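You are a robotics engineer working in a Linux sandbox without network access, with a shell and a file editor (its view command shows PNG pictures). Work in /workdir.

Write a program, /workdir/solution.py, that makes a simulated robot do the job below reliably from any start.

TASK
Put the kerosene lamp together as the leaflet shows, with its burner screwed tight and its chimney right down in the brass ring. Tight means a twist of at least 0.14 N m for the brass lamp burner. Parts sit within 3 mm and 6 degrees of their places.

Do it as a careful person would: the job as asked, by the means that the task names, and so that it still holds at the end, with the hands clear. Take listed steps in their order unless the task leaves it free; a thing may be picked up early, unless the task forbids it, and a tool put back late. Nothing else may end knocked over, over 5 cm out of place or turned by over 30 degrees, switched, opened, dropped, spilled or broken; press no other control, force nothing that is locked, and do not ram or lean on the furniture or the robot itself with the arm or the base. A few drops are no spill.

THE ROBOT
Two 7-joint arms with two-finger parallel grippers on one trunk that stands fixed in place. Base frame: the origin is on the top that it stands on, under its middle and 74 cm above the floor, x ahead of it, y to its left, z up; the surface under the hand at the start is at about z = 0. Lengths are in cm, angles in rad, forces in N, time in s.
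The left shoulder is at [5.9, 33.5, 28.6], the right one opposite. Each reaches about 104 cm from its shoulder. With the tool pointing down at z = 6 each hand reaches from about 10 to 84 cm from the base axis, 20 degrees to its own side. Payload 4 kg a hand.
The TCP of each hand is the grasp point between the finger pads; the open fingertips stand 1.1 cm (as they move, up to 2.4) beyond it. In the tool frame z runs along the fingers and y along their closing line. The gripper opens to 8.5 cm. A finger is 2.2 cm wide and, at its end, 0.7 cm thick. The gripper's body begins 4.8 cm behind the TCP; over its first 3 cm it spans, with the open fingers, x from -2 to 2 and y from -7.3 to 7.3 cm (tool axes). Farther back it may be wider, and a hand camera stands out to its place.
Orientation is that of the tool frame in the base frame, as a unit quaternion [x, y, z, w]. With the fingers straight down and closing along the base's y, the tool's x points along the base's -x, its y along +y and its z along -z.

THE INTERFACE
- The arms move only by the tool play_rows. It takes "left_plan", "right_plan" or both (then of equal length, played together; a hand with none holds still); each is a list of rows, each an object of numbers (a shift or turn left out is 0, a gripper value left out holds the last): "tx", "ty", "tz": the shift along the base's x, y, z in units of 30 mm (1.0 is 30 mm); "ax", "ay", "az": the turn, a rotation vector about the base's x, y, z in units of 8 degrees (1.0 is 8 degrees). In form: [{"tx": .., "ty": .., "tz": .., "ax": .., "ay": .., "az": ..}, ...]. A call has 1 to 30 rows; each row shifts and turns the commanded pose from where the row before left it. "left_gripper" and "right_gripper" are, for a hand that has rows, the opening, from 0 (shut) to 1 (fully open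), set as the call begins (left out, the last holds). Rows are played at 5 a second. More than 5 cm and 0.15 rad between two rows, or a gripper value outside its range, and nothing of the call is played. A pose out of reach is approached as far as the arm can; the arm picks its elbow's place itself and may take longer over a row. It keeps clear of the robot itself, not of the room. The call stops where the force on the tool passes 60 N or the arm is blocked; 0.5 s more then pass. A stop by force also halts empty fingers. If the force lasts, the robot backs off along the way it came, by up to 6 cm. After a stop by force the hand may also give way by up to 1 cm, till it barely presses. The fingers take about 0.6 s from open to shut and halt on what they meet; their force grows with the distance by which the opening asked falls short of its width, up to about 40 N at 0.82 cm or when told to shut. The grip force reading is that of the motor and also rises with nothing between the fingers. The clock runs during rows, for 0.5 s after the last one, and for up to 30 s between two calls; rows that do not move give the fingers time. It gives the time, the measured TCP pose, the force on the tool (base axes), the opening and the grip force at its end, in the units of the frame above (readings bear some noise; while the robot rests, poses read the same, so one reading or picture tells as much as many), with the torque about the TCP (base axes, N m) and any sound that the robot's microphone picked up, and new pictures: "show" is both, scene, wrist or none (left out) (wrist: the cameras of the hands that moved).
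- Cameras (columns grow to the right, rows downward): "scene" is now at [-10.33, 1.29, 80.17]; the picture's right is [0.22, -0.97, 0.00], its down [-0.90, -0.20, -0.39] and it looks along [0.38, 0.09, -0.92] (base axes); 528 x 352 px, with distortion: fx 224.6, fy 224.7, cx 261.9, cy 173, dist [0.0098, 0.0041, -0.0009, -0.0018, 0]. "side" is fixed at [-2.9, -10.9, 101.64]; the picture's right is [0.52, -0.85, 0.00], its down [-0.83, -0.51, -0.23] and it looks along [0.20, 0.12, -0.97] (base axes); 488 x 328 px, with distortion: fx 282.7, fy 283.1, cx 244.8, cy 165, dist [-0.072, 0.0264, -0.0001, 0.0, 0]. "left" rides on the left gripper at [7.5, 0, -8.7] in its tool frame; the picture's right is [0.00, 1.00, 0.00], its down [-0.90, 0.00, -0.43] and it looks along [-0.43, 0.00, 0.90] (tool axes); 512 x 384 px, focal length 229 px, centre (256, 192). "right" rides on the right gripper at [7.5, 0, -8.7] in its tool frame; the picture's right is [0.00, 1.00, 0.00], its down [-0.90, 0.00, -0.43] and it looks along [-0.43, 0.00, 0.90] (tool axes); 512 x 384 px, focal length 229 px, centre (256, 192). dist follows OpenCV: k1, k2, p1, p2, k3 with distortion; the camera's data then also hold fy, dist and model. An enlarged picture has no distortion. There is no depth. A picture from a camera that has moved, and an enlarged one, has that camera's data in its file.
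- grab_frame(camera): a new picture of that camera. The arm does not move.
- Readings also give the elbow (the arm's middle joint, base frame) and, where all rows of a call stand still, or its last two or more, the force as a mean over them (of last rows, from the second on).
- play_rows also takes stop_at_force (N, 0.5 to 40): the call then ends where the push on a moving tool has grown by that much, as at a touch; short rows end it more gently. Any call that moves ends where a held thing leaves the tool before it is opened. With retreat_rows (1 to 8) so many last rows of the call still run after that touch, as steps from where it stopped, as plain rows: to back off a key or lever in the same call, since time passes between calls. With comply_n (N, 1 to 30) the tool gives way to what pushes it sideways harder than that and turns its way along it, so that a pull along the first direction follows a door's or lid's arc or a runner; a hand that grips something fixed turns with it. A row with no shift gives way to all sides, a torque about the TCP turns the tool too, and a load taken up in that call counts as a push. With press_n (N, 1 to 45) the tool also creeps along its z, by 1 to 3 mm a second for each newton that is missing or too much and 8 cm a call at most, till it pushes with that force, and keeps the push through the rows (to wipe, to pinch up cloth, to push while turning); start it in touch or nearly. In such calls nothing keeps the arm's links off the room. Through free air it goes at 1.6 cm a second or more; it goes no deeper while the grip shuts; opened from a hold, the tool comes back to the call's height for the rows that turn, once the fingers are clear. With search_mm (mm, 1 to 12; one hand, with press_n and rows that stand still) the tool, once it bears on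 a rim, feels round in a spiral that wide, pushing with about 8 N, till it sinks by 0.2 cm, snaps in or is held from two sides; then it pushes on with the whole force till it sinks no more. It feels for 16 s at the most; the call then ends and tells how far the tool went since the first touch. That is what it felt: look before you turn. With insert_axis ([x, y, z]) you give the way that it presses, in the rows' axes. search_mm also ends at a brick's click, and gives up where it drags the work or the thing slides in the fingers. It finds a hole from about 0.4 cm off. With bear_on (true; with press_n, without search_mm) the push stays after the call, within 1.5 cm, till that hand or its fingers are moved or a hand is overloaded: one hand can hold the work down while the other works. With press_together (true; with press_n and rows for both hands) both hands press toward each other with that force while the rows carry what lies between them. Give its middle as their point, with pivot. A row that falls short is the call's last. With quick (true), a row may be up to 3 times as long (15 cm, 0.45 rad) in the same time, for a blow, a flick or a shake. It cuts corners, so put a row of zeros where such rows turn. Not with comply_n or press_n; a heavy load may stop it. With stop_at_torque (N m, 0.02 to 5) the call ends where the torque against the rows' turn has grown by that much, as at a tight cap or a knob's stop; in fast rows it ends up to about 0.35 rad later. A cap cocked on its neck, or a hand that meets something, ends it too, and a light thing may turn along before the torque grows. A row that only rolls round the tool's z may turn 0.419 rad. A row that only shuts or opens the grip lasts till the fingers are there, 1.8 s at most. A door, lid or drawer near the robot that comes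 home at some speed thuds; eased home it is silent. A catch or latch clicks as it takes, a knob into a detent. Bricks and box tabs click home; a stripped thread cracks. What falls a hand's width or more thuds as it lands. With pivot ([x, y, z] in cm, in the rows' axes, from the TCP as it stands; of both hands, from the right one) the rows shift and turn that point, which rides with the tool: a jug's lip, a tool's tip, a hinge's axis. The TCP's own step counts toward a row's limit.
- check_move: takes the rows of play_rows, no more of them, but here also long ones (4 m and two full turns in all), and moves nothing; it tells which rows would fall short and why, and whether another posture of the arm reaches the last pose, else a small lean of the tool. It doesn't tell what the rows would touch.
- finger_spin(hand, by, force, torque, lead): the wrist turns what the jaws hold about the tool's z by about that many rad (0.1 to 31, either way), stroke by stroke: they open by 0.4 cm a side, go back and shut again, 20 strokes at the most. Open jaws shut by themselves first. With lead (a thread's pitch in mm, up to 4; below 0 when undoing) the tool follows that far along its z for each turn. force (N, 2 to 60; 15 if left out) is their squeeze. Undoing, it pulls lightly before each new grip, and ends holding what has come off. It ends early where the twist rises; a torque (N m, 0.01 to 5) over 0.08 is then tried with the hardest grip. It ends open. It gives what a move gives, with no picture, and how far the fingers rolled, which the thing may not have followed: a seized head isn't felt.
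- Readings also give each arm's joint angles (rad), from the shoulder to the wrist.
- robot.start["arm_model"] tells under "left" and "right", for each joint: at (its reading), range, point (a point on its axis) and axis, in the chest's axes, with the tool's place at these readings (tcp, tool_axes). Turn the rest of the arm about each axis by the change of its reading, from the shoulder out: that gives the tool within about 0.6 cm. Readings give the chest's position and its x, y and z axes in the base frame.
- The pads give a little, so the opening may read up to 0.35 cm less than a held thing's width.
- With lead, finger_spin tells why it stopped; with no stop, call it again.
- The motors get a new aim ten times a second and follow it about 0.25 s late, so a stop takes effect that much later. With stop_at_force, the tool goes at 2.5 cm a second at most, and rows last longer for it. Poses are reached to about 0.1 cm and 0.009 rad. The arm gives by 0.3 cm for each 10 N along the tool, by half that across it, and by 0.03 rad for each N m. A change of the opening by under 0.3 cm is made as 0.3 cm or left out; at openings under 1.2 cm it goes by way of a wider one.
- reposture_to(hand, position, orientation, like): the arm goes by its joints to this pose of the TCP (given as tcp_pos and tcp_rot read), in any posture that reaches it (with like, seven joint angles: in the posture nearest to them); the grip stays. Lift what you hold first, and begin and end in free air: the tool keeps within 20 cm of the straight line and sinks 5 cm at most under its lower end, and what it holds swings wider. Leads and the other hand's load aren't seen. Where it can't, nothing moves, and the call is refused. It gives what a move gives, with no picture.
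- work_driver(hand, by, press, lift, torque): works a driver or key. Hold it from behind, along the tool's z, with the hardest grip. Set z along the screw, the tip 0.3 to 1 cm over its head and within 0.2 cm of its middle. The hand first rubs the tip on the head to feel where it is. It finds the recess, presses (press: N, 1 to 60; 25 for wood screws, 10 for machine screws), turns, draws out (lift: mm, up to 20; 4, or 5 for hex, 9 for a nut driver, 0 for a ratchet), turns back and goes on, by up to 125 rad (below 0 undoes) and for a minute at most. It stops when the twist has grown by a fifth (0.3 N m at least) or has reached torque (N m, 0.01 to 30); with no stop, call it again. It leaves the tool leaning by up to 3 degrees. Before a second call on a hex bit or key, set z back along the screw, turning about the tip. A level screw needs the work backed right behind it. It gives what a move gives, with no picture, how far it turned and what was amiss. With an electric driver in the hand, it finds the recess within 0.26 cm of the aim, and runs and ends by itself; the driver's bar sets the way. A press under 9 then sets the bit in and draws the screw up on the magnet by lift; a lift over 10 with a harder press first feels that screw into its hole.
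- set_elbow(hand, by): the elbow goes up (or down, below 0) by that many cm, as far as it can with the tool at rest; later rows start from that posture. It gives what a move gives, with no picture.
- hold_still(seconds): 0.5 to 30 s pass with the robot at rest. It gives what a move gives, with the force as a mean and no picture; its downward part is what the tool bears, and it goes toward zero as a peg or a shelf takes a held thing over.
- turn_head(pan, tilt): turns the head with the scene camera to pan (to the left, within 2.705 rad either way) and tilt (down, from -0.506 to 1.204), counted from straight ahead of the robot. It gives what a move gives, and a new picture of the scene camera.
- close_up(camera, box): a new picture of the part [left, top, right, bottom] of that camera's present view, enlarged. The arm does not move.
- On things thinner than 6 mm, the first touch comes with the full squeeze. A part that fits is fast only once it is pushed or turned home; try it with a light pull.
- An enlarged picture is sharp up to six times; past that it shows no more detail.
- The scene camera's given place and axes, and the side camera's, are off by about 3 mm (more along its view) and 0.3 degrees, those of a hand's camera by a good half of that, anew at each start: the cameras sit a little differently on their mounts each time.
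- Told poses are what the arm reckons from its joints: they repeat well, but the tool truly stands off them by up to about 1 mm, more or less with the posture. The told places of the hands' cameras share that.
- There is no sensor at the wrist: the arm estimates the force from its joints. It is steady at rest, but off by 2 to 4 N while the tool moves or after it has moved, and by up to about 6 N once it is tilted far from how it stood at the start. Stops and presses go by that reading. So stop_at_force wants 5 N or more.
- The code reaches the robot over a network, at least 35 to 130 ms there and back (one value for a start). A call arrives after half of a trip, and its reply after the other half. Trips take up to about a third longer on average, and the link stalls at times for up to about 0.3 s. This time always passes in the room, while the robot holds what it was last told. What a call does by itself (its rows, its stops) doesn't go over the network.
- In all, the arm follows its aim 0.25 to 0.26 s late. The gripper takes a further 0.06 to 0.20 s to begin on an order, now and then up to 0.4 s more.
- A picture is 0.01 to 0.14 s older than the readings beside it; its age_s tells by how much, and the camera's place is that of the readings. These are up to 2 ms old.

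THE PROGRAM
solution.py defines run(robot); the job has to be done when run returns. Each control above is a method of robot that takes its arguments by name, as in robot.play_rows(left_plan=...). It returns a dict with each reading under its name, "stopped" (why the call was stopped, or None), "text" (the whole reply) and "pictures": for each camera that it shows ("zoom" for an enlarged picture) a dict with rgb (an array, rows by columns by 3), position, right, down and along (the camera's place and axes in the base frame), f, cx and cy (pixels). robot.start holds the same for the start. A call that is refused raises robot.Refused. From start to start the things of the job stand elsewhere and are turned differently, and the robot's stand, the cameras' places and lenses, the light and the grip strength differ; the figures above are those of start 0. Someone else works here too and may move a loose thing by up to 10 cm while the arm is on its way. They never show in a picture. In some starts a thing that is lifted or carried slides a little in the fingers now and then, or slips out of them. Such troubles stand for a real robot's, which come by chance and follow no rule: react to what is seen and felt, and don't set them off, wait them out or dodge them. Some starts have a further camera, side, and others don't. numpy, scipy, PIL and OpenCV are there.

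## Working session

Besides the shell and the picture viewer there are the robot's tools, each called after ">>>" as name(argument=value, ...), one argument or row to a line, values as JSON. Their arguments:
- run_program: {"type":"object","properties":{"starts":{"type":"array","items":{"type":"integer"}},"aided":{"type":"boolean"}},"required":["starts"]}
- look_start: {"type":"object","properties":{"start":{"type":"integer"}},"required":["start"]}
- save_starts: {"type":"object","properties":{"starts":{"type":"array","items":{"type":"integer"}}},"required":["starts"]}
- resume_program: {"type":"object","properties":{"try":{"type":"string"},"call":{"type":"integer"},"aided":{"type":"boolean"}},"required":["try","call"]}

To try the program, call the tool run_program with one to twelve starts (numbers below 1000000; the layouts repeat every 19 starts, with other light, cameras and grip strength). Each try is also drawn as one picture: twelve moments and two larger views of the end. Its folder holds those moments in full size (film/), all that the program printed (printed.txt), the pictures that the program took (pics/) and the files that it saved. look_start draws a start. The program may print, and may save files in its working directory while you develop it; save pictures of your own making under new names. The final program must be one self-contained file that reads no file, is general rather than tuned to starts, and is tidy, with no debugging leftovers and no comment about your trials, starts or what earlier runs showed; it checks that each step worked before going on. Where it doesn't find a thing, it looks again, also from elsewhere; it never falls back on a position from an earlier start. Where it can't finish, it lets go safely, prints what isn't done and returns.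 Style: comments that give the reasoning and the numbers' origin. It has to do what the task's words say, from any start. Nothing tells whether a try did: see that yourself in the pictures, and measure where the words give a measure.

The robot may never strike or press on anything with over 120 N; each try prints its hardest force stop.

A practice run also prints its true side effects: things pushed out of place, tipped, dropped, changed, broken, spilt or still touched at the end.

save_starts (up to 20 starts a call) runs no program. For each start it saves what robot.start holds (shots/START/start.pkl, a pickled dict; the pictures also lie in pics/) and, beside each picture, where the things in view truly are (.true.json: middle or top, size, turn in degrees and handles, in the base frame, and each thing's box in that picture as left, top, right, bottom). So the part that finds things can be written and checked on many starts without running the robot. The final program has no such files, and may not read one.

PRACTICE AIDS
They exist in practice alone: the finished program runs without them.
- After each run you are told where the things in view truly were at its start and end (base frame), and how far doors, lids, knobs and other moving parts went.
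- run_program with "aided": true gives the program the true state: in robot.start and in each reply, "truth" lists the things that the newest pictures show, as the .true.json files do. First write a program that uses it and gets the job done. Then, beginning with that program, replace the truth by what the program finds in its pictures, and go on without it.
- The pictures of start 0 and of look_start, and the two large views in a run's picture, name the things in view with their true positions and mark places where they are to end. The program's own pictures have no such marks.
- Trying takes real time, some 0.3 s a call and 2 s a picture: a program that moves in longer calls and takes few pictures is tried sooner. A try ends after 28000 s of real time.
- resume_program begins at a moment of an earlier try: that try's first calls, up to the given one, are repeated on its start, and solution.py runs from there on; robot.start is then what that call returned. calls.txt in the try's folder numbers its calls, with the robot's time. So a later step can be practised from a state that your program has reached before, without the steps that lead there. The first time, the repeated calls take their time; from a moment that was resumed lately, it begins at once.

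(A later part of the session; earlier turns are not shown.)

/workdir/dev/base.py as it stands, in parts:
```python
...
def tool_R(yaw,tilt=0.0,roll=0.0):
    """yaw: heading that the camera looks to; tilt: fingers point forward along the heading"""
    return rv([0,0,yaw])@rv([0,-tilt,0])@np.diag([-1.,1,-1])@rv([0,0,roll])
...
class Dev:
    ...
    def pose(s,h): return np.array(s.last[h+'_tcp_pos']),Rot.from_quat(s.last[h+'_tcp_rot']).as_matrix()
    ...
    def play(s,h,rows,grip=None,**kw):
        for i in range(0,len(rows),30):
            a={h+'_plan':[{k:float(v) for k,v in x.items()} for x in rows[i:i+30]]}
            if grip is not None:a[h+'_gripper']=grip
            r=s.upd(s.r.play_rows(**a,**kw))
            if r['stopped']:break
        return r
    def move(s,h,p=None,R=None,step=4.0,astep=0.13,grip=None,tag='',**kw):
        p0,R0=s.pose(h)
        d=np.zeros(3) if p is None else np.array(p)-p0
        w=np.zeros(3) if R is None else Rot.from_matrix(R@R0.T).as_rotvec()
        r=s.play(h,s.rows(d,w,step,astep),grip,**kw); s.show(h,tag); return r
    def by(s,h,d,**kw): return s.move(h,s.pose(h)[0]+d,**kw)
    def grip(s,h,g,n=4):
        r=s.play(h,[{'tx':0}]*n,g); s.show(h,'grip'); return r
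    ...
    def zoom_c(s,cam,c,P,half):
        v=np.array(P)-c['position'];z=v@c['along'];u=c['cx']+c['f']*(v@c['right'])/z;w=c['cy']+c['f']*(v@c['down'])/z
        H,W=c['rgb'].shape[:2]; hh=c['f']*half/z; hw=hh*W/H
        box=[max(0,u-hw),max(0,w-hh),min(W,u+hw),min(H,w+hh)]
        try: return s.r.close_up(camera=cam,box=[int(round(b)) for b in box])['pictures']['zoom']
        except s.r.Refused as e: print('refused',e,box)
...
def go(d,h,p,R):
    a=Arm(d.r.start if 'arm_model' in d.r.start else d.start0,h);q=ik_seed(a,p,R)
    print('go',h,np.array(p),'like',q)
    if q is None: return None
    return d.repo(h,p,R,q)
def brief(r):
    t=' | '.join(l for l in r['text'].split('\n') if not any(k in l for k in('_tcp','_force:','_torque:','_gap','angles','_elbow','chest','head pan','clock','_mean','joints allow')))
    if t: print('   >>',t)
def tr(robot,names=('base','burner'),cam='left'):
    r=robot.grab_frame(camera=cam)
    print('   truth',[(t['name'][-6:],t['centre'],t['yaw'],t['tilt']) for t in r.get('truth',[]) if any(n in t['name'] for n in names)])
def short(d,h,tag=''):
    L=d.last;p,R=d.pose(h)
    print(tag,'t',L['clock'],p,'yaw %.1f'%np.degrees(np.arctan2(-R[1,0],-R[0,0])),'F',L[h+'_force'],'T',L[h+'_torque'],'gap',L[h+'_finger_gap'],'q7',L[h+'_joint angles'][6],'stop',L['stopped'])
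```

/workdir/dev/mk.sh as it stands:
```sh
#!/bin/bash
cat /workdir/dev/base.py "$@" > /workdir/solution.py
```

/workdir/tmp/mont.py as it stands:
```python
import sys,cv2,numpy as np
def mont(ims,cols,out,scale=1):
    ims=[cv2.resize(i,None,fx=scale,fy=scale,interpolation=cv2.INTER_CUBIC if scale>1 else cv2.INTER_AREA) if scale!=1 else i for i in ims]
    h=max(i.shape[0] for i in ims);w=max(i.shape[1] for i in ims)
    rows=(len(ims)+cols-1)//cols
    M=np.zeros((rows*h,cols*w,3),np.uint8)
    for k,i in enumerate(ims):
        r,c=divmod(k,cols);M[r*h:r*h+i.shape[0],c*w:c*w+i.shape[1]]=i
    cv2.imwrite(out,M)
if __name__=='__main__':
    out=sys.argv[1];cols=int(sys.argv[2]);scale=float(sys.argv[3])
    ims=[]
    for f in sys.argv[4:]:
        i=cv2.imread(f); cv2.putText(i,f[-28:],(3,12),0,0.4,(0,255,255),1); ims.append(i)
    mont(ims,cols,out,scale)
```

```bash
cd /workdir; cut -c1-180 runs/008_start18/printed.txt | sed -E 's/ z \[.*F \[/ F [/' | head -42
```

```text
 left t 136.1 p [37.3  27.67 18.57] F [-1.1, 1.3, -0.1] T [-0.31, 0.04, 0.41] gap 8.52 0.0 q [-0.677, 2.059, -2.786, 2.026, 1.094,
go left [34.549 24.747 17.423] like [-0.309  0.91   0.     1.708 -0.568  1.69   2.854]
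repo left t 143.7 p [34.58 24.77 17.47] F [-2.9, 1.9, 2.0] T [-0.16, -0.15, 0.86] gap 8.52 0.1 q [-0.346, 0.913, -0.056, 1.702, -0
 left t 145.4 p [34.5  24.68  7.38] F [-1.8, 1.5, 3.5] T [0.1, -0.21, 0.66] gap 4.28 0.0 q [-0.459, 1.148, -0.234, 1.656, -0.431, 
 left t 149.2 p [29.88 18.82  4.9 ] F [-1.6, 2.7, 2.8] T [-0.06, -0.13, 0.78] gap 4.28 0.0 q [-0.485, 1.211, -0.393, 1.84, -0.403,
grip left t 151.1 p [29.89 18.81  4.9 ] F [-2.0, 2.7, 2.8] T [-0.13, -0.27, 0.68] gap 1.08 26.4 q [-0.483, 1.213, -0.391, 1.838, -
   truth [('p base', [26.0, 13.8, 4.1], -128.0, 0), ('burner', [24.9, 12.5, 9.7], 42.0, 0)]
   left F [-2.01  2.85  2.9 ] T [-0.09 -0.13  0.67] Mz 0.938 right F [-0.56, 0.58, 0.12] T [-0.21, -0.2, -0.21] gap 5.48 0.1
 right t 153.5 p [24.92 12.47 10.59] F [-0.1, 0.5, -0.5] T [-0.25, 0.02, 0.02] gap 5.48 0.1 q [1.55, 0.705, 0.613, 1.656, -0.492, 
 right t 154.2 p [24.93 12.49 10.59] F [0.3, 0.7, -0.2] T [-0.21, 0.03, -0.03] gap 5.48 0.2 q [1.548, 0.705, 0.613, 1.655, -0.492,
 t 180.5 [24.97 12.45 10.5 ] yaw 139.4 F [-1.6, 0.3, -0.1] T [-0.18, -0.21, -0.11] gap 5.52 q7 -1.712 stop the twist at the wrist rose to the torque asked for
   >> fingers rolled: 2.635 | strokes: 3 | stopped: the twist at the wrist rose to the torque asked for
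   truth [('p base', [26.0, 13.8, 4.1], -128.0, 0), ('burner', [24.9, 12.5, 9.6], -117.0, 0)]
   left F [-2.    3.28  3.38] T [-0.02 -0.24  0.63] Mz 0.919 right F [-1.48, 0.32, -0.04] T [-0.18, -0.2, -0.13] gap 5.52 0.0
 right t 185.7 p [24.95 12.45 10.52] F [-1.4, -0.9, -0.4] T [0.03, -0.24, -0.03] gap 5.52 0.0 q [1.021, 0.677, -0.232, 1.609, 0.17
grip right t 187.3 p [24.96 12.45 10.53] F [-1.3, -1.4, -0.1] T [0.06, -0.21, -0.02] gap 3.76 26.5 q [1.023, 0.677, -0.232, 1.609,
   left F [-1.64  2.87  3.39] T [-0.02 -0.21  0.59] Mz 0.836 right F [-1.2, -1.35, -0.24] T [0.03, -0.23, -0.01] gap 3.76 26.7
 t 189.8 [24.96 12.47 10.52] yaw -128.3 F [0.4, -1.5, -0.2] T [-0.06, -0.13, 0.2] gap 3.72 q7 -0.401 stop None
   left F [-1.42  2.65  3.38] T [-0.01 -0.23  0.57] Mz 0.791 right F [0.04, -1.69, -0.19] T [-0.05, -0.13, 0.16] gap 3.72 26.9
   truth [('p base', [26.0, 13.8, 4.1], -128.0, 0), ('burner', [24.9, 12.5, 9.6], -117.0, 0)]
 t 192.4 [24.99 12.5  10.52] yaw -132.1 F [0.5, 0.0, -0.8] T [-0.25, -0.06, 0.23] gap 3.68 q7 -0.456 stop None
   left F [-0.76  2.05  3.4 ] T [-0.03 -0.27  0.65] Mz 0.800 right F [0.72, 0.12, -0.66] T [-0.23, -0.06, 0.23] gap 3.68 27.0
   truth [('p base', [26.0, 13.8, 4.1], -128.0, 0), ('burner', [24.9, 12.5, 9.6], -118.0, 0)]
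 t 195.0 [24.99 12.5  10.52] yaw -136.1 F [0.4, -0.3, -0.8] T [0.01, -0.12, 0.12] gap 3.68 q7 -0.51 stop None
   left F [-0.62  1.88  3.43] T [-0.05 -0.28  0.7 ] Mz 0.832 right F [0.14, -0.42, -0.75] T [0.03, -0.12, 0.08] gap 3.68 27.0
   truth [('p base', [26.0, 13.8, 4.1], -128.0, 0), ('burner', [24.9, 12.5, 9.6], -122.0, 0)]
 t 197.7 [24.92 12.55 10.54] yaw -139.5 F [-0.9, 0.0, -1.0] T [-0.13, -0.15, 0.44] gap 3.68 q7 -0.56 stop None
   left F [-0.05  0.87  3.43] T [ 0.03 -0.19  0.45] Mz 0.496 right F [-1.25, 0.19, -0.93] T [-0.13, -0.15, 0.42] gap 3.68 27.0
   truth [('p base', [25.9, 13.9, 4.1], -129.0, 0), ('burner', [24.9, 12.5, 9.6], -124.0, 0)]
 t 200.2 [24.87 12.52 10.53] yaw -143.6 F [-2.8, 1.1, -0.8] T [-0.07, -0.19, 0.53] gap 3.72 q7 -0.62 stop None
   left F [0.16 0.63 3.43] T [ 0.04 -0.17  0.43] Mz 0.451 right F [-3.15, 1.02, -0.74] T [-0.06, -0.19, 0.52] gap 3.72 26.3
   truth [('p base', [25.9, 13.9, 4.1], -130.0, 0), ('burner', [24.8, 12.5, 9.6], -124.0, 0)]
 t 202.7 [24.92 12.55 10.52] yaw -147.8 F [-3.5, 3.4, -1.3] T [-0.24, -0.12, 0.27] gap 3.76 q7 -0.675 stop None
   left F [0.12 0.61 3.4 ] T [ 0.04 -0.2   0.53] Mz 0.553 right F [-3.43, 3.4, -1.25] T [-0.23, -0.15, 0.26] gap 3.76 26.8
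   truth [('p base', [25.9, 13.9, 4.1], -130.0, 0), ('burner', [24.8, 12.5, 9.6], -124.0, 0)]
 t 205.3 [24.94 12.55 10.52] yaw -151.9 F [-2.3, 2.2, -0.7] T [0.03, -0.07, 0.34] gap 3.8 q7 -0.733 stop None
   left F [-0.07  0.69  3.4 ] T [ 0.05 -0.17  0.48] Mz 0.519 right F [-2.16, 2.42, -0.68] T [0.01, -0.1, 0.28] gap 3.8 27.1
   truth [('p base', [25.9, 13.9, 4.1], -129.0, 0), ('burner', [24.8, 12.5, 9.6], -124.0, 0)]
 t 207.8 [24.92 12.54 10.51] yaw -156.2 F [-1.5, 3.1, -0.8] T [-0.3, -0.33, 0.3] gap 3.8 q7 -0.794 stop None
   left F [-0.54  0.67  3.31] T [ 0.01 -0.24  0.6 ] Mz 0.667 right F [-1.54, 3.05, -0.73] T [-0.3, -0.32, 0.3] gap 3.8 27.7
   truth [('p base', [25.9, 13.9, 4.1], -129.0, 0), ('burner', [24.8, 12.5, 9.6], -124.0, 0)]
 t 210.3 [24.96 12.55 10.52] yaw -160.2 F [-2.6, 3.6, -0.2] T [-0.37, -0.31, 0.25] gap 3.76 q7 -0.85 stop None
```

```bash
cd /workdir; grep -n spin runs/008_start18/calls.txt; cat > dev/e5.py <<'E'
def run(robot):
    d=Dev(robot); h='right'
    L=np.array([24.93,12.47])
    d.grip('left',0.5); d.by('left',[4,5,3]); d.by('left',[0,0,12])
    d.move(h,[L[0],L[1],30],grip=1)
    Rl=tool_R(-2.15,1.13)
    go(d,'left',[35,28,24],Rl); d.move('left',[35,28,15],Rl,grip=1)
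    def side(z,half,n):
        r=robot.grab_frame(camera='left'); d.zoom_c('left',r['pictures']['left'],[L[0],L[1],z],half)
        print('   truth',[(t['name'][-6:],t['centre'],t['yaw'],t['tilt']) for t in r.get('truth',[]) if n in t['name'] or 'burner' in t['name']])
    side(5.8,6.3,'base')
    # name, xy, grip z, foot z on the table, foot z seated, first touch above seat, opening
    for name,c,zg,z0,zs,ent,op,yaw,half in (('wick',[12.7,15.5],9.0,0.6,5.6,6.3,0.35,1.57,4.2),('ring',[21.9,1.2],2.5,0,9.4,2.6,0.9,1.57,3),('dome',[30.8,-10.2],3.5,0,9.8,3.5,0.5,1.57,3),('chimney',[30.4,-27.3],13.5,0,9.8,4,0.7,1.57,8)):
        R=tool_R(yaw); up=zg-z0+zs+ent+1
        d.play(h,[{'tx':0}],op)
        d.move(h,[c[0],c[1],up+2],R); d.move(h,[c[0],c[1],zg+3],R); d.move(h,[c[0],c[1],zg],R,step=1); d.move(h,[c[0],c[1],zg],R); d.grip(h,0)
        zg=d.pose(h)[0][2]
        d.move(h,[c[0],c[1],up],R,step=2); d.move(h,[L[0],L[1],up],R,step=2); d.move(h,[L[0],L[1],up],R)
        side(zs+ent+1+half*0.8,half,name); robot.grab_frame(camera='right')
        brief(d.move(h,[L[0],L[1],zg-z0+zs-1.0],R,step=0.3,stop_at_force=6)); print('foot z',d.pose(h)[0][2]-zg+z0)
        side(11,3,name)
        for n in (6,12):
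            r=d.play(h,[{'tx':0}]*6,press_n=n); short(d,h,name); tr(robot,(name,'burner'))
        d.grip(h,op); d.by(h,[0,0,10]); side(11 if half<8 else 14,3 if half<8 else 10,name)
E
dev/mk.sh dev/s0.py dev/e5.py
```

```text
25:25 75.0 s finger_spin
28:28 135.4 s finger_spin
41:41 180.5 s finger_spin
```

>>> resume_program(
  try="008_start18",
  call=41,
  aided=true,
)

```text
start 18: the program ran to its end; ended at 298 s after 100 calls; force stops 0; side effects: none; picture: runs/009_start18/film.png
truly, at the start (base frame, cm): green lamp base middle [25.5, 14.0, 4.1], turned -99.0 degrees; lamp wick middle [12.7, 15.5, 4.4], turned -93.0 degrees; brass chimney ring middle [21.9, 1.2, 1.0], turned -2.0 degrees; steel flame dome middle [30.8, -10.2, 1.6], turned -153.0 degrees; glass lamp chimney middle [30.4, -27.3, 7.0], turned 155.0 degrees; brass lamp burner middle [13.0, 21.5, 4.4], turned -93.0 degrees; leaflet middle [51.4, -3.4, 13.3], turned -98.0 degrees
truly, at the end (base frame, cm): green lamp base middle [26.0, 13.8, 4.1], turned -131.0 degrees; lamp wick middle [24.9, 12.4, 9.6], turned -78.0 degrees; brass chimney ring middle [13.3, -2.6, 1.0], turned 149.0 degrees; steel flame dome middle [24.9, 12.4, 11.0], turned -154.0 degrees; glass lamp chimney middle [30.4, -27.4, 7.0], turned 155.0 degrees; brass lamp burner middle [24.9, 12.5, 9.6], turned -120.0 degrees; wooden parts holder middle [12.9, 18.5, 1.5], turned -93.0 degrees; leaflet middle [51.4, -3.4, 13.3], turned -98.0 degrees
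9, -1.468] stop None
grip right t 279.8 p [ 30.42 -27.26  13.53] z [ 0.004  0.004 -1.   ] x [ 0.001 -1.    -0.004] F [-1.1, 0.7, -0.2] T [-0.11, -0.04, -0.05] gap 3.96 26.6 q [0.965, 0.199, 0.867, 2.384, -0.26, 0.641, -1.468] stop None
 right t 281.2 p [ 30.47 -27.29  21.4 ] z [ 0.007  0.004 -1.   ] x [ 0.003 -1.    -0.004] F [0.2, 0.5, -2.1] T [-0.17, -0.06, -0.16] gap 0.0 20.0 q [1.108, -0.058, 0.862, 2.231, 0.052, 0.942, -1.845] stop stopped in row 5 (right hand): the held thing left the tool; the commanded pose is now the measured one
 right t 285.9 p [24.97 12.43 28.31] z [-0.003 -0.    -1.   ] x [ 0.003 -1.    -0.   ] F [-0.6, -0.2, -0.6] T [-0.03, -0.18, -0.09] gap 0.0 20.8 q [1.463, 0.476, 0.476, 1.353, -0.218, 1.365, -2.557] stop None
 right t 286.7 p [24.91 12.42 28.28] z [ 0.003 -0.    -1.   ] x [-0.003 -1.    -0.   ] F [0.2, 0.1, -0.8] T [-0.09, -0.17, -0.07] gap 0.0 21.1 q [1.47, 0.475, 0.478, 1.356, -0.215, 1.36, -2.567] stop None
   truth [('y ring', [13.3, -2.6, 1.0], 149.0, 0), ('himney', [30.4, -27.4, 7.0], 155.0, 0), ('burner', [24.9, 12.5, 9.6], -120.0, 0)]
 right t 291.4 p [24.91 12.49 22.38] z [ 0.001  0.001 -1.   ] x [-0.006 -1.    -0.001] F [-0.2, 0.4, -0.1] T [-0.28, -0.17, -0.03] gap 0.0 21.5 q [1.48, 0.524, 0.487, 1.482, -0.253, 1.197, -2.532] stop None
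foot z 8.85
   truth [('y ring', [13.3, -2.6, 1.0], 149.0, 0), ('himney', [30.4, -27.4, 7.0], 155.0, 0), ('burner', [24.9, 12.5, 9.6], -120.0, 0)]
chimney t 293.2 [24.93 12.47 20.75] yaw 89.7 F [0.6, 0.3, -0.2] T [-0.09, 0.14, 0.01] gap 0.0 q7 -2.524 stop None
   truth [('y ring', [13.3, -2.6, 1.0], 149.0, 0), ('himney', [30.4, -27.4, 7.0], 155.0, 0), ('burner', [24.9, 12.5, 9.6], -120.0, 0)]
chimney t 295.0 [24.93 12.41 17.67] yaw 89.7 F [-0.7, 0.6, -0.1] T [-0.16, -0.05, 0.17] gap 0.0 q7 -2.506 stop None
   truth [('y ring', [13.3, -2.6, 1.0], 149.0, 0), ('himney', [30.4, -27.4, 7.0], 155.0, 0), ('burner', [24.9, 12.5, 9.6], -120.0, 0)]
grip right t 297.0 p [24.92 12.41 17.67] z [ 0.001  0.001 -1.   ] x [-0.006 -1.    -0.001] F [-0.5, 0.4, -0.3] T [-0.14, -0.03, 0.18] gap 5.96 0.1 q [1.47, 0.574, 0.468, 1.562, -0.281, 1.072, -2.506] stop None
 right t 298.1 p [24.94 12.44 27.72] z [ 0.003  0.003 -1.   ] x [-0.006 -1.    -0.003] F [-1.2, 0.3, -0.2] T [-0.25, -0.34, -0.06] gap 5.96 0.1 q [1.48, 0.478, 0.494, 1.372, -0.225, 1.342, -2.559] stop None
   truth [('y ring', [13.3, -2.6, 1.0], 149.0, 0), ('himney', [30.4, -27.4, 7.0], 155.0, 0), ('burner', [24.9, 12.5, 9.6], -120.0, 0)]
```

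```bash
cd /workdir; grep -vE "^ (right|left) t.*stop None" runs/009_start18/printed.txt | sed -E 's/ z \[.*F \[/ F [/; s/ q \[.*\]//' | cut -c1-150 | head -50; cd runs/009_start18/pics;  Z=($(ls *zoom*.png)); python3 /workdir/tmp/mont.py /workdir/tmp/a.png 4 0.8 ${Z[@]: -13}
```

```text
grip left t 182.0 p [29.89 18.82  4.9 ] F [-1.7, 2.6, 3.3] T [-0.05, -0.23, 0.67] gap 4.28 0.0 stop None
go left [35 28 24] like [-0.394  0.701  0.     1.716 -0.543  1.748 -0.389]
repo left t 194.9 p [35.01 27.99 24.01] F [-3.1, 1.4, 2.5] T [-0.1, -0.23, 0.74] gap 4.28 0.1 stop None
   truth [('p base', [26.0, 13.8, 4.1], -128.0, 0), ('burner', [24.9, 12.5, 9.6], -117.0, 0)]
grip right t 204.4 p [12.71 15.51  9.05] F [-1.2, -0.7, -1.0] T [-0.12, -0.2, -0.04] gap 1.36 26.5 stop None
   truth [('p wick', [25.0, 12.5, 16.7], -93.0, 1), ('burner', [24.9, 12.5, 9.6], -117.0, 0)]
 right t 214.9 p [24.97 12.49 14.25] F [-2.1, -0.4, 0.5] T [0.03, -0.25, 0.05] gap 1.36 26.7 stop stopped in row 26 (right hand): the force on the too
   >> stopped in row 26 (right hand): the force on the tool changed by as much as was asked; the commanded pose now lies on the row's line, as far alo
foot z 5.799999999999999
   truth [('p wick', [25.0, 12.5, 9.6], -92.0, 1), ('burner', [24.9, 12.5, 9.6], -117.0, 0)]
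wick t 216.8 [24.97 12.49 14.25] yaw 90.4 F [-2.7, -2.0, 5.9] T [0.0, -0.19, 0.06] gap 1.36 q7 -2.512 stop None
   truth [('p wick', [25.0, 12.5, 9.6], -92.0, 1), ('burner', [24.9, 12.5, 9.6], -117.0, 0)]
wick t 218.6 [24.98 12.49 14.25] yaw 90.4 F [-3.6, -3.7, 11.4] T [-0.03, -0.14, 0.06] gap 1.36 q7 -2.51 stop None
   truth [('p wick', [25.0, 12.5, 9.6], -92.0, 0), ('burner', [24.9, 12.5, 9.6], -117.0, 0)]
grip right t 220.8 p [24.98 12.49 14.25] F [-1.8, -0.4, 0.1] T [-0.07, -0.22, -0.01] gap 3.04 0.1 stop None
   truth [('p wick', [25.0, 12.5, 9.6], -92.0, 0), ('burner', [24.9, 12.5, 9.6], -117.0, 0)]
grip right t 230.2 p [21.9   1.17  2.59] F [0.3, -0.2, 0.2] T [-0.14, 0.2, 0.0] gap 5.72 27.0 stop None
   truth [('y ring', [24.9, 12.8, 14.0], -4.0, 17), ('burner', [25.6, 14.9, 10.4], -117.0, 14)]
 right t 237.7 p [25.01 12.36 12.81] F [-0.2, -1.7, 1.1] T [-0.12, 0.02, -0.06] gap 5.68 25.7 stop stopped in row 12 (right hand): the force on the to
   >> stopped in row 12 (right hand): the force on the tool changed by as much as was asked; the commanded pose now lies on the row's line, as far alo
foot z 10.22
   truth [('y ring', [25.0, 12.9, 11.5], -8.0, 53), ('burner', [25.4, 15.1, 10.5], -117.0, 15)]
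ring t 239.5 [25.02 12.35 12.79] yaw 89.8 F [-0.3, -3.0, 4.5] T [-0.12, 0.06, -0.06] gap 5.68 q7 -2.51 stop None
   truth [('y ring', [25.0, 12.9, 11.4], -8.0, 53), ('burner', [25.4, 15.1, 10.4], -117.0, 15)]
ring t 241.3 [25.06 12.38 12.71] yaw 89.8 F [-0.7, -5.3, 10.5] T [-0.09, 0.25, 0.11] gap 5.64 q7 -2.508 stop None
   truth [('y ring', [25.1, 12.9, 11.4], -8.0, 53), ('burner', [25.4, 15.1, 10.4], -117.0, 15)]
grip right t 243.9 p [25.05 12.34 12.7 ] F [0.7, 0.7, 0.1] T [-0.37, 0.03, -0.07] gap 7.64 0.0 stop None
   truth [('y ring', [13.3, -2.6, 1.0], 149.0, 0), ('burner', [24.9, 12.5, 9.6], -119.0, 0)]
grip right t 253.4 p [ 30.89 -10.09   3.54] F [-1.0, -1.2, 0.2] T [0.01, -0.32, 0.0] gap 3.2 26.5 stop None
   truth [('e dome', [24.9, 12.3, 15.9], -154.0, 0), ('burner', [24.9, 12.5, 9.6], -119.0, 0)]
 right t 263.7 p [24.96 12.52 12.96] F [-0.3, 3.7, 0.4] T [-0.18, -0.23, 0.09] gap 3.2 27.1 stop stopped in row 19 (right hand): the force on the tool
   >> stopped in row 19 (right hand): the force on the tool changed by as much as was asked; the commanded pose now lies on the row's line, as far alo
foot z 9.420000000000002
   truth [('e dome', [24.9, 12.4, 11.1], -154.0, 0), ('burner', [24.9, 12.5, 9.6], -120.0, 0)]
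dome t 265.6 [24.97 12.51 12.93] yaw 90.0 F [-0.7, 2.7, 5.2] T [-0.22, -0.22, 0.08] gap 3.2 q7 -2.498 stop None
   truth [('e dome', [24.9, 12.4, 11.0], -154.0, 0), ('burner', [24.9, 12.5, 9.6], -120.0, 0)]
dome t 267.4 [24.97 12.51 12.92] yaw 90.0 F [-1.7, 0.3, 12.8] T [-0.26, -0.18, 0.08] gap 3.2 q7 -2.496 stop None
   truth [('e dome', [24.9, 12.4, 11.0], -154.0, 0), ('burner', [24.9, 12.5, 9.6], -120.0, 0)]
grip right t 269.4 p [24.96 12.51 12.91] F [-0.7, 0.5, 0.8] T [-0.19, -0.08, -0.02] gap 4.28 0.0 stop None
   truth [('e dome', [24.9, 12.4, 11.0], -154.0, 0), ('burner', [24.9, 12.5, 9.6], -120.0, 0)]
grip right t 279.8 p [ 30.42 -27.26  13.53] F [-1.1, 0.7, -0.2] T [-0.11, -0.04, -0.05] gap 3.96 26.6 stop None
 right t 281.2 p [ 30.47 -27.29  21.4 ] F [0.2, 0.5, -2.1] T [-0.17, -0.06, -0.16] gap 0.0 20.0 stop stopped in row 5 (right hand): the held thing lef
   truth [('y ring', [13.3, -2.6, 1.0], 149.0, 0), ('himney', [30.4, -27.4, 7.0], 155.0, 0), ('burner', [24.9, 12.5, 9.6], -120.0, 0)]
foot z 8.85
   truth [('y ring', [13.3, -2.6, 1.0], 149.0, 0), ('himney', [30.4, -27.4, 7.0], 155.0, 0), ('burner', [24.9, 12.5, 9.6], -120.0, 0)]
chimney t 293.2 [24.93 12.47 20.75] yaw 89.7 F [0.6, 0.3, -0.2] T [-0.09, 0.14, 0.01] gap 0.0 q7 -2.524 stop None
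   truth [('y ring', [13.3, -2.6, 1.0], 149.0, 0), ('himney', [30.4, -27.4, 7.0], 155.0, 0), ('burner', [24.9, 12.5, 9.6], -120.0, 0)]
chimney t 295.0 [24.93 12.41 17.67] yaw 89.7 F [-0.7, 0.6, -0.1] T [-0.16, -0.05, 0.17] gap 0.0 q7 -2.506 stop None
   truth [('y ring', [13.3, -2.6, 1.0], 149.0, 0), ('himney', [30.4, -27.4, 7.0], 155.0, 0), ('burner', [24.9, 12.5, 9.6], -120.0, 0)]
grip right t 297.0 p [24.92 12.41 17.67] F [-0.5, 0.4, -0.3] T [-0.14, -0.03, 0.18] gap 5.96 0.1 stop None
```

View /workdir/tmp/a.png

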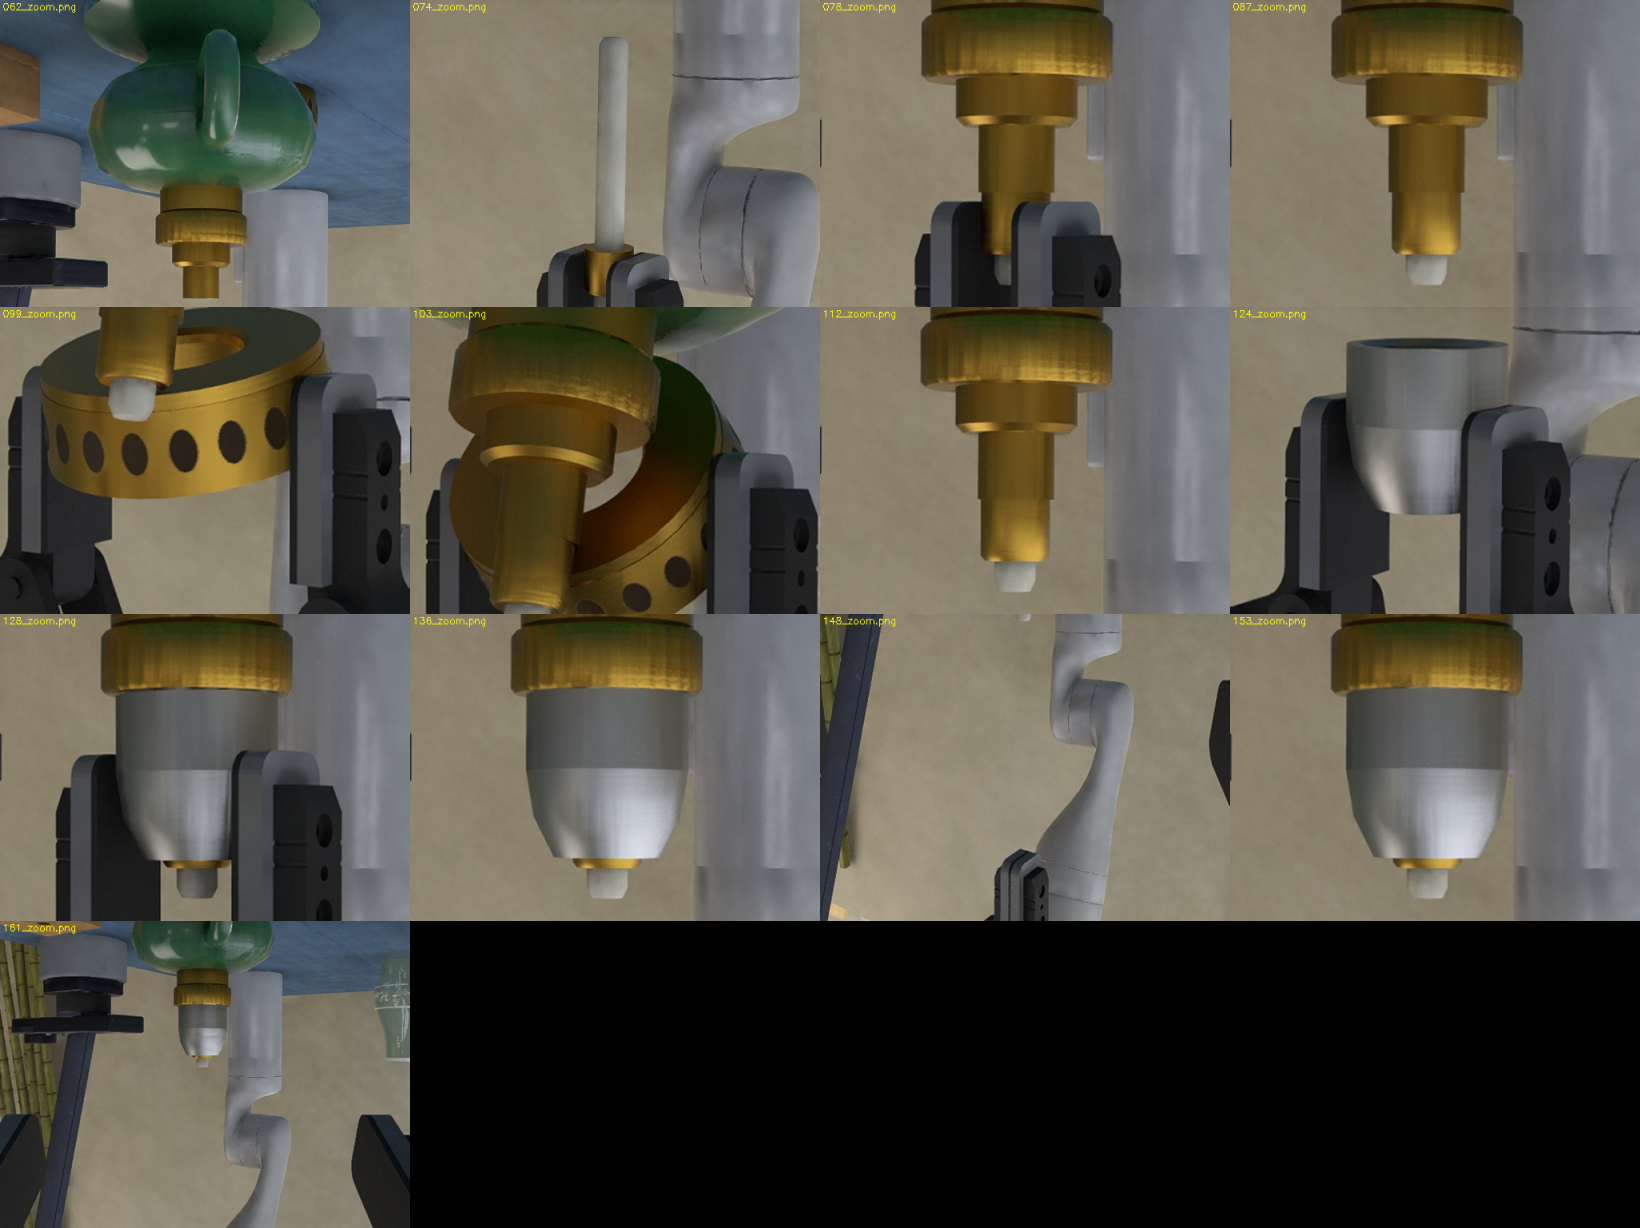

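```bash
cd /workdir; awk '$2>220 && $2<224' runs/009_start18/calls.txt; cat > dev/e5.py <<'E'
def run(robot):
    d=Dev(robot); h='right'
    L=np.array([24.93,12.47])
    def side(z,half,n):
        r=robot.grab_frame(camera='left'); d.zoom_c('left',r['pictures']['left'],[L[0],L[1],z],half)
        print('   truth',[(t['name'][-6:],t['centre'],t['yaw'],t['tilt']) for t in r.get('truth',[]) if n in t['name'] or 'burner' in t['name']])
    for name,c,zg,z0,zs,ent,op,yaw,half in (('ring',[21.9,1.2],2.5,0,9.4,4.2,0.9,1.57,3),('dome',[30.8,-10.2],3.5,0,9.8,3.8,0.5,1.57,3),('chimney',[30.4,-27.3],14,0,9.8,3.8,0.7,1.57,8)):
        R=tool_R(yaw); up=zg-z0+zs+ent+1
        d.play(h,[{'tx':0}],op)
        d.move(h,[c[0],c[1],up+2],R); d.move(h,[c[0],c[1],zg+3],R); d.move(h,[c[0],c[1],zg],R,step=1); d.move(h,[c[0],c[1],zg],R); d.grip(h,0)
        zg=d.pose(h)[0][2]
        d.move(h,[c[0],c[1],up],R,step=2); d.move(h,[L[0],L[1],up],R,step=2); d.move(h,[L[0],L[1],up],R)
        side(zs+ent+1+half*0.7,half,name); robot.grab_frame(camera='right')
        d.move(h,[L[0],L[1],zg-z0+zs-1.0],R,step=0.3,stop_at_force=6); print('foot z',d.pose(h)[0][2]-zg+z0)
        side(11,3,name)
        for n in (6,12) if half<8 else (6,10,15,20):
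            r=d.play(h,[{'tx':0}]*6,press_n=n); short(d,h,name); brief(r); tr(robot,(name,'burner'))
        d.grip(h,op); d.by(h,[0,0,10]); side(11 if half<8 else 14,3 if half<8 else 10,name)
    side(11,3,name); robot.grab_frame(camera='right')
E
dev/mk.sh dev/s0.py dev/e5.py
```

```text
69 220.8 s play_rows
70 222.1 s play_rows
71 222.2 s grab_frame
72 222.2 s close_up
73 223.8 s play_rows
```

>>> resume_program(
  try="009_start18",
  call=70,
  aided=true,
)

```text
start 18: the program ran to its end; ended at 306 s after 76 calls; force stops 0; side effects: none; picture: runs/010_start18/film.png
truly, at the start (base frame, cm): green lamp base middle [25.5, 14.0, 4.1], turned -99.0 degrees; lamp wick middle [12.7, 15.5, 4.4], turned -93.0 degrees; brass chimney ring middle [21.9, 1.2, 1.0], turned -2.0 degrees; steel flame dome middle [30.8, -10.2, 1.6], turned -153.0 degrees; glass lamp chimney middle [30.4, -27.3, 7.0], turned 155.0 degrees; brass lamp burner middle [13.0, 21.5, 4.4], turned -93.0 degrees; leaflet middle [51.4, -3.4, 13.3], turned -98.0 degrees
truly, at the end (base frame, cm): green lamp base middle [26.0, 13.8, 4.1], turned -128.0 degrees; lamp wick middle [25.0, 12.5, 9.6], turned -93.0 degrees; brass chimney ring middle [24.9, 12.4, 10.4], turned -4.0 degrees; steel flame dome middle [25.0, 12.5, 11.3], turned -155.0 degrees; glass lamp chimney middle [25.0, 12.4, 16.7], turned 155.0 degrees; brass lamp burner middle [24.9, 12.5, 9.6], turned -117.0 degrees; wooden parts holder middle [12.9, 18.5, 1.5], turned -93.0 degrees; leaflet middle [51.4, -3.4, 13.3], turned -98.0 degrees
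  -0.003 -1.   ] x [-0.003 -1.     0.003] F [-0.8, 0.2, -1.3] T [-0.28, -0.22, -0.16] gap 3.88 26.5 q [1.433, 0.471, 0.422, 1.342, -0.19, 1.37, -2.585] stop None
   truth [('y ring', [24.9, 12.5, 10.4], -4.0, 0), ('himney', [24.9, 12.4, 21.6], 155.0, 0), ('burner', [24.9, 12.5, 9.6], -117.0, 0)]
 right t 295.3 p [25.05 12.5  23.64] z [-0.    -0.003 -1.   ] x [-0.003 -1.     0.003] F [-0.9, 0.1, 0.3] T [-0.06, -0.21, -0.05] gap 3.88 26.6 q [1.429, 0.508, 0.41, 1.447, -0.206, 1.232, -2.569] stop stopped in row 20 (right hand): the force on the tool changed by as much as was asked; the commanded pose now lies on the row's line, as far along as the tool got
foot z 9.68
   truth [('y ring', [24.9, 12.4, 10.4], -4.0, 0), ('himney', [25.0, 12.4, 16.7], 155.0, 0), ('burner', [24.9, 12.5, 9.6], -117.0, 0)]
chimney t 297.1 [25.06 12.47 23.63] yaw 89.8 F [-1.1, -0.8, 5.4] T [0.0, -0.11, -0.03] gap 3.88 q7 -2.567 stop None
   truth [('y ring', [24.9, 12.4, 10.4], -4.0, 0), ('himney', [25.0, 12.4, 16.7], 155.0, 0), ('burner', [24.9, 12.5, 9.6], -117.0, 0)]
chimney t 298.9 [25.04 12.49 23.63] yaw 89.8 F [-0.6, -1.6, 8.8] T [-0.07, -0.12, -0.04] gap 3.88 q7 -2.569 stop None
   truth [('y ring', [24.9, 12.4, 10.4], -4.0, 0), ('himney', [25.0, 12.4, 16.7], 155.0, 0), ('burner', [24.9, 12.5, 9.6], -117.0, 0)]
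chimney t 300.7 [25.06 12.49 23.63] yaw 89.9 F [-1.8, -1.8, 15.4] T [-0.23, 0.13, 0.04] gap 3.88 q7 -2.566 stop None
   truth [('y ring', [24.9, 12.4, 10.4], -4.0, 0), ('himney', [25.0, 12.4, 16.7], 155.0, 0), ('burner', [24.9, 12.5, 9.6], -117.0, 0)]
chimney t 302.5 [25.05 12.5  23.62] yaw 89.8 F [-1.2, -2.5, 18.5] T [-0.22, 0.1, 0.06] gap 3.88 q7 -2.567 stop None
   truth [('y ring', [24.9, 12.4, 10.4], -4.0, 0), ('himney', [25.0, 12.4, 16.7], 155.0, 0), ('burner', [24.9, 12.5, 9.6], -117.0, 0)]
grip right t 304.7 p [25.06 12.49 23.62] z [ 0.001  0.007 -1.   ] x [-0.003 -1.    -0.007] F [-0.1, 0.5, -0.3] T [-0.12, 0.04, 0.11] gap 5.92 0.0 q [1.429, 0.501, 0.408, 1.457, -0.206, 1.218, -2.567] stop None
 right t 306.0 p [24.98 12.46 32.48] z [ 0.003  0.    -1.   ] x [ 0.006 -1.     0.   ] F [-0.7, 1.1, 0.3] T [-0.37, -0.14, 0.04] gap 5.92 0.1 q [1.422, 0.45, 0.417, 1.244, -0.178, 1.48, -2.592] stop None
   truth [('y ring', [24.9, 12.4, 10.4], -4.0, 0), ('himney', [25.0, 12.4, 16.7], 155.0, 0), ('burner', [24.9, 12.5, 9.6], -117.0, 0)]
   truth [('y ring', [24.9, 12.4, 10.4], -4.0, 0), ('himney', [25.0, 12.4, 16.7], 155.0, 0), ('burner', [24.9, 12.5, 9.6], -117.0, 0)]
```

```bash
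cd /workdir; grep -vE "^ (right|left) t.*stop None" runs/010_start18/printed.txt | sed -E 's/ z \[.*F \[/ F [/; s/ q \[.*\]//' | cut -c1-150 | head -24; cd runs/010_start18/pics;  Z=($(ls *zoom*.png)); python3 /workdir/tmp/mont.py /workdir/tmp/a.png 4 0.8 ${Z[@]: -10} $(ls *right.png | tail -2)
```

```text
grip right t 230.0 p [21.85  1.28  2.49] F [-1.1, -0.7, 0.8] T [-0.14, -0.28, 0.11] gap 5.72 26.9 stop None
   truth [('y ring', [24.9, 12.4, 15.6], -2.0, 0), ('burner', [24.9, 12.5, 9.6], -117.0, 0)]
 right t 239.3 p [24.97 12.45 11.92] F [0.6, -0.2, 1.4] T [-0.19, 0.0, -0.06] gap 5.72 26.6 stop stopped in row 20 (right hand): the force on the tool
foot z 9.43
   truth [('y ring', [24.9, 12.4, 10.4], -2.0, 0), ('burner', [24.9, 12.5, 9.6], -117.0, 0)]
ring t 241.1 [24.97 12.46 11.91] yaw 89.9 F [0.1, -1.3, 5.1] T [-0.24, 0.02, -0.08] gap 5.72 q7 -2.51 stop None
   truth [('y ring', [24.9, 12.4, 10.4], -2.0, 0), ('burner', [24.9, 12.5, 9.6], -117.0, 0)]
ring t 242.9 [24.97 12.46 11.91] yaw 89.9 F [-1.1, -4.0, 12.6] T [-0.27, 0.04, -0.08] gap 5.72 q7 -2.508 stop None
   truth [('y ring', [24.9, 12.4, 10.4], -2.0, 0), ('burner', [24.9, 12.5, 9.6], -117.0, 0)]
grip right t 245.2 p [24.97 12.46 11.91] F [0.6, 0.0, 0.8] T [-0.15, 0.09, 0.03] gap 7.68 0.0 stop None
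   truth [('y ring', [24.9, 12.4, 10.4], -2.0, 0), ('burner', [24.9, 12.5, 9.6], -117.0, 0)]
grip right t 254.6 p [ 30.81 -10.14   3.54] F [-2.2, 0.7, 0.8] T [-0.31, -0.46, -0.13] gap 3.2 27.1 stop None
   truth [('e dome', [25.0, 12.5, 16.2], -153.0, 0), ('burner', [24.9, 12.5, 9.6], -117.0, 0)]
 right t 264.9 p [25.01 12.49 13.24] F [-1.1, 0.4, 1.4] T [-0.13, -0.13, -0.04] gap 3.2 26.0 stop stopped in row 19 (right hand): the force on the too
foot z 9.7
   truth [('e dome', [25.0, 12.5, 11.3], -153.0, 0), ('burner', [24.9, 12.5, 9.6], -117.0, 0)]
dome t 266.9 [25.01 12.49 13.24] yaw 90.0 F [-2.0, -1.4, 6.7] T [-0.16, -0.15, -0.06] gap 3.2 q7 -2.513 stop None
   truth [('e dome', [25.0, 12.5, 11.3], -153.0, 0), ('burner', [24.9, 12.5, 9.6], -117.0, 0)]
dome t 268.7 [25.01 12.51 13.22] yaw 89.9 F [-3.0, -3.4, 12.6] T [-0.23, -0.08, -0.2] gap 3.2 q7 -2.515 stop None
   truth [('e dome', [25.0, 12.5, 11.3], -153.0, 0), ('burner', [24.9, 12.5, 9.6], -117.0, 0)]
grip right t 270.7 p [25.01 12.51 13.21] F [-1.5, -0.3, 0.7] T [-0.18, -0.15, -0.2] gap 4.36 0.0 stop None
   truth [('e dome', [25.0, 12.5, 11.3], -154.0, 0), ('burner', [24.9, 12.5, 9.6], -117.0, 0)]
grip right t 282.6 p [ 30.37 -27.28  13.96] F [-1.0, 0.2, 1.6] T [-0.16, -0.19, 0.03] gap 3.88 27.0 stop None
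   truth [('y ring', [24.9, 12.5, 10.4], -4.0, 0), ('himney', [24.9, 12.4, 21.6], 155.0, 0), ('burner', [24.9, 12.5, 9.6], -117.0, 0)]
```

View /workdir/tmp/a.png

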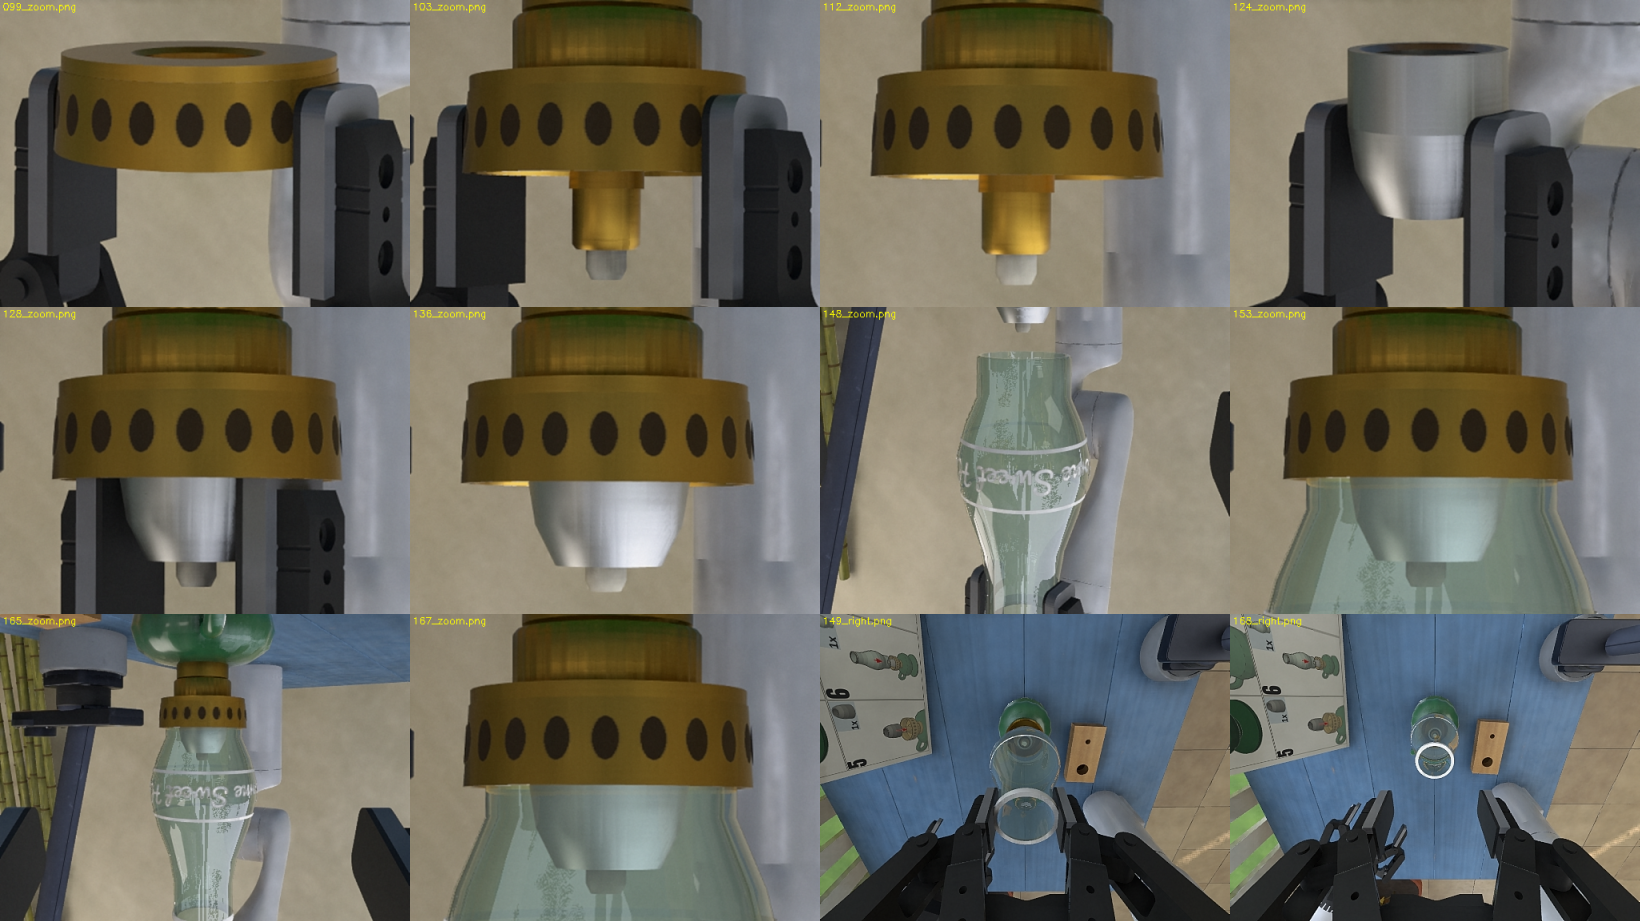

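```bash
cd /workdir; cat > tmp/top.py <<'E'
import pickle,numpy as np,cv2,sys
sys.path.insert(0,'tmp');from mont import mont
def proj(c,P):
    v=P-c['position'];z=v@c['along'];x=v@c['right']/z;y=v@c['down']/z
    if 'dist' in c:
        k1,k2,p1,p2,k3=c['dist'];r=x*x+y*y;g=1+k1*r+k2*r*r
        x,y=x*g+2*p1*x*y+p2*(r+2*x*x),y*g+p1*(r+2*y*y)+2*p2*x*y
    return c['cx']+c['f']*x,c['cy']+c.get('fy',c['f'])*y
ims=[]
for i in range(19):
    s=pickle.load(open(f'shots/{i}/start.pkl','rb'));c=s['pictures']['scene']
    X,Y=np.meshgrid(np.arange(90,-30,-.6),np.arange(110,-110,-.6),indexing='ij')
    u,v=proj(c,np.dstack([X,Y,0*X]))
    im=cv2.remap(c['rgb'][:,:,::-1].copy(),u.astype('f4'),v.astype('f4'),1)
    for y in(-75,-50,0,50,75): cv2.line(im,(int((110-y)/.6),0),(int((110-y)/.6),199),(0,255,255),1)
    for x in(0,50): cv2.line(im,(0,int((90-x)/.6)),(366,int((90-x)/.6)),(0,255,255),1)
    cv2.putText(im,str(i),(3,14),0,.5,(0,0,255),2);ims.append(im)
mont(ims,4,'tmp/a.png')
E
python3 tmp/top.py
```

```text
(no output)
```

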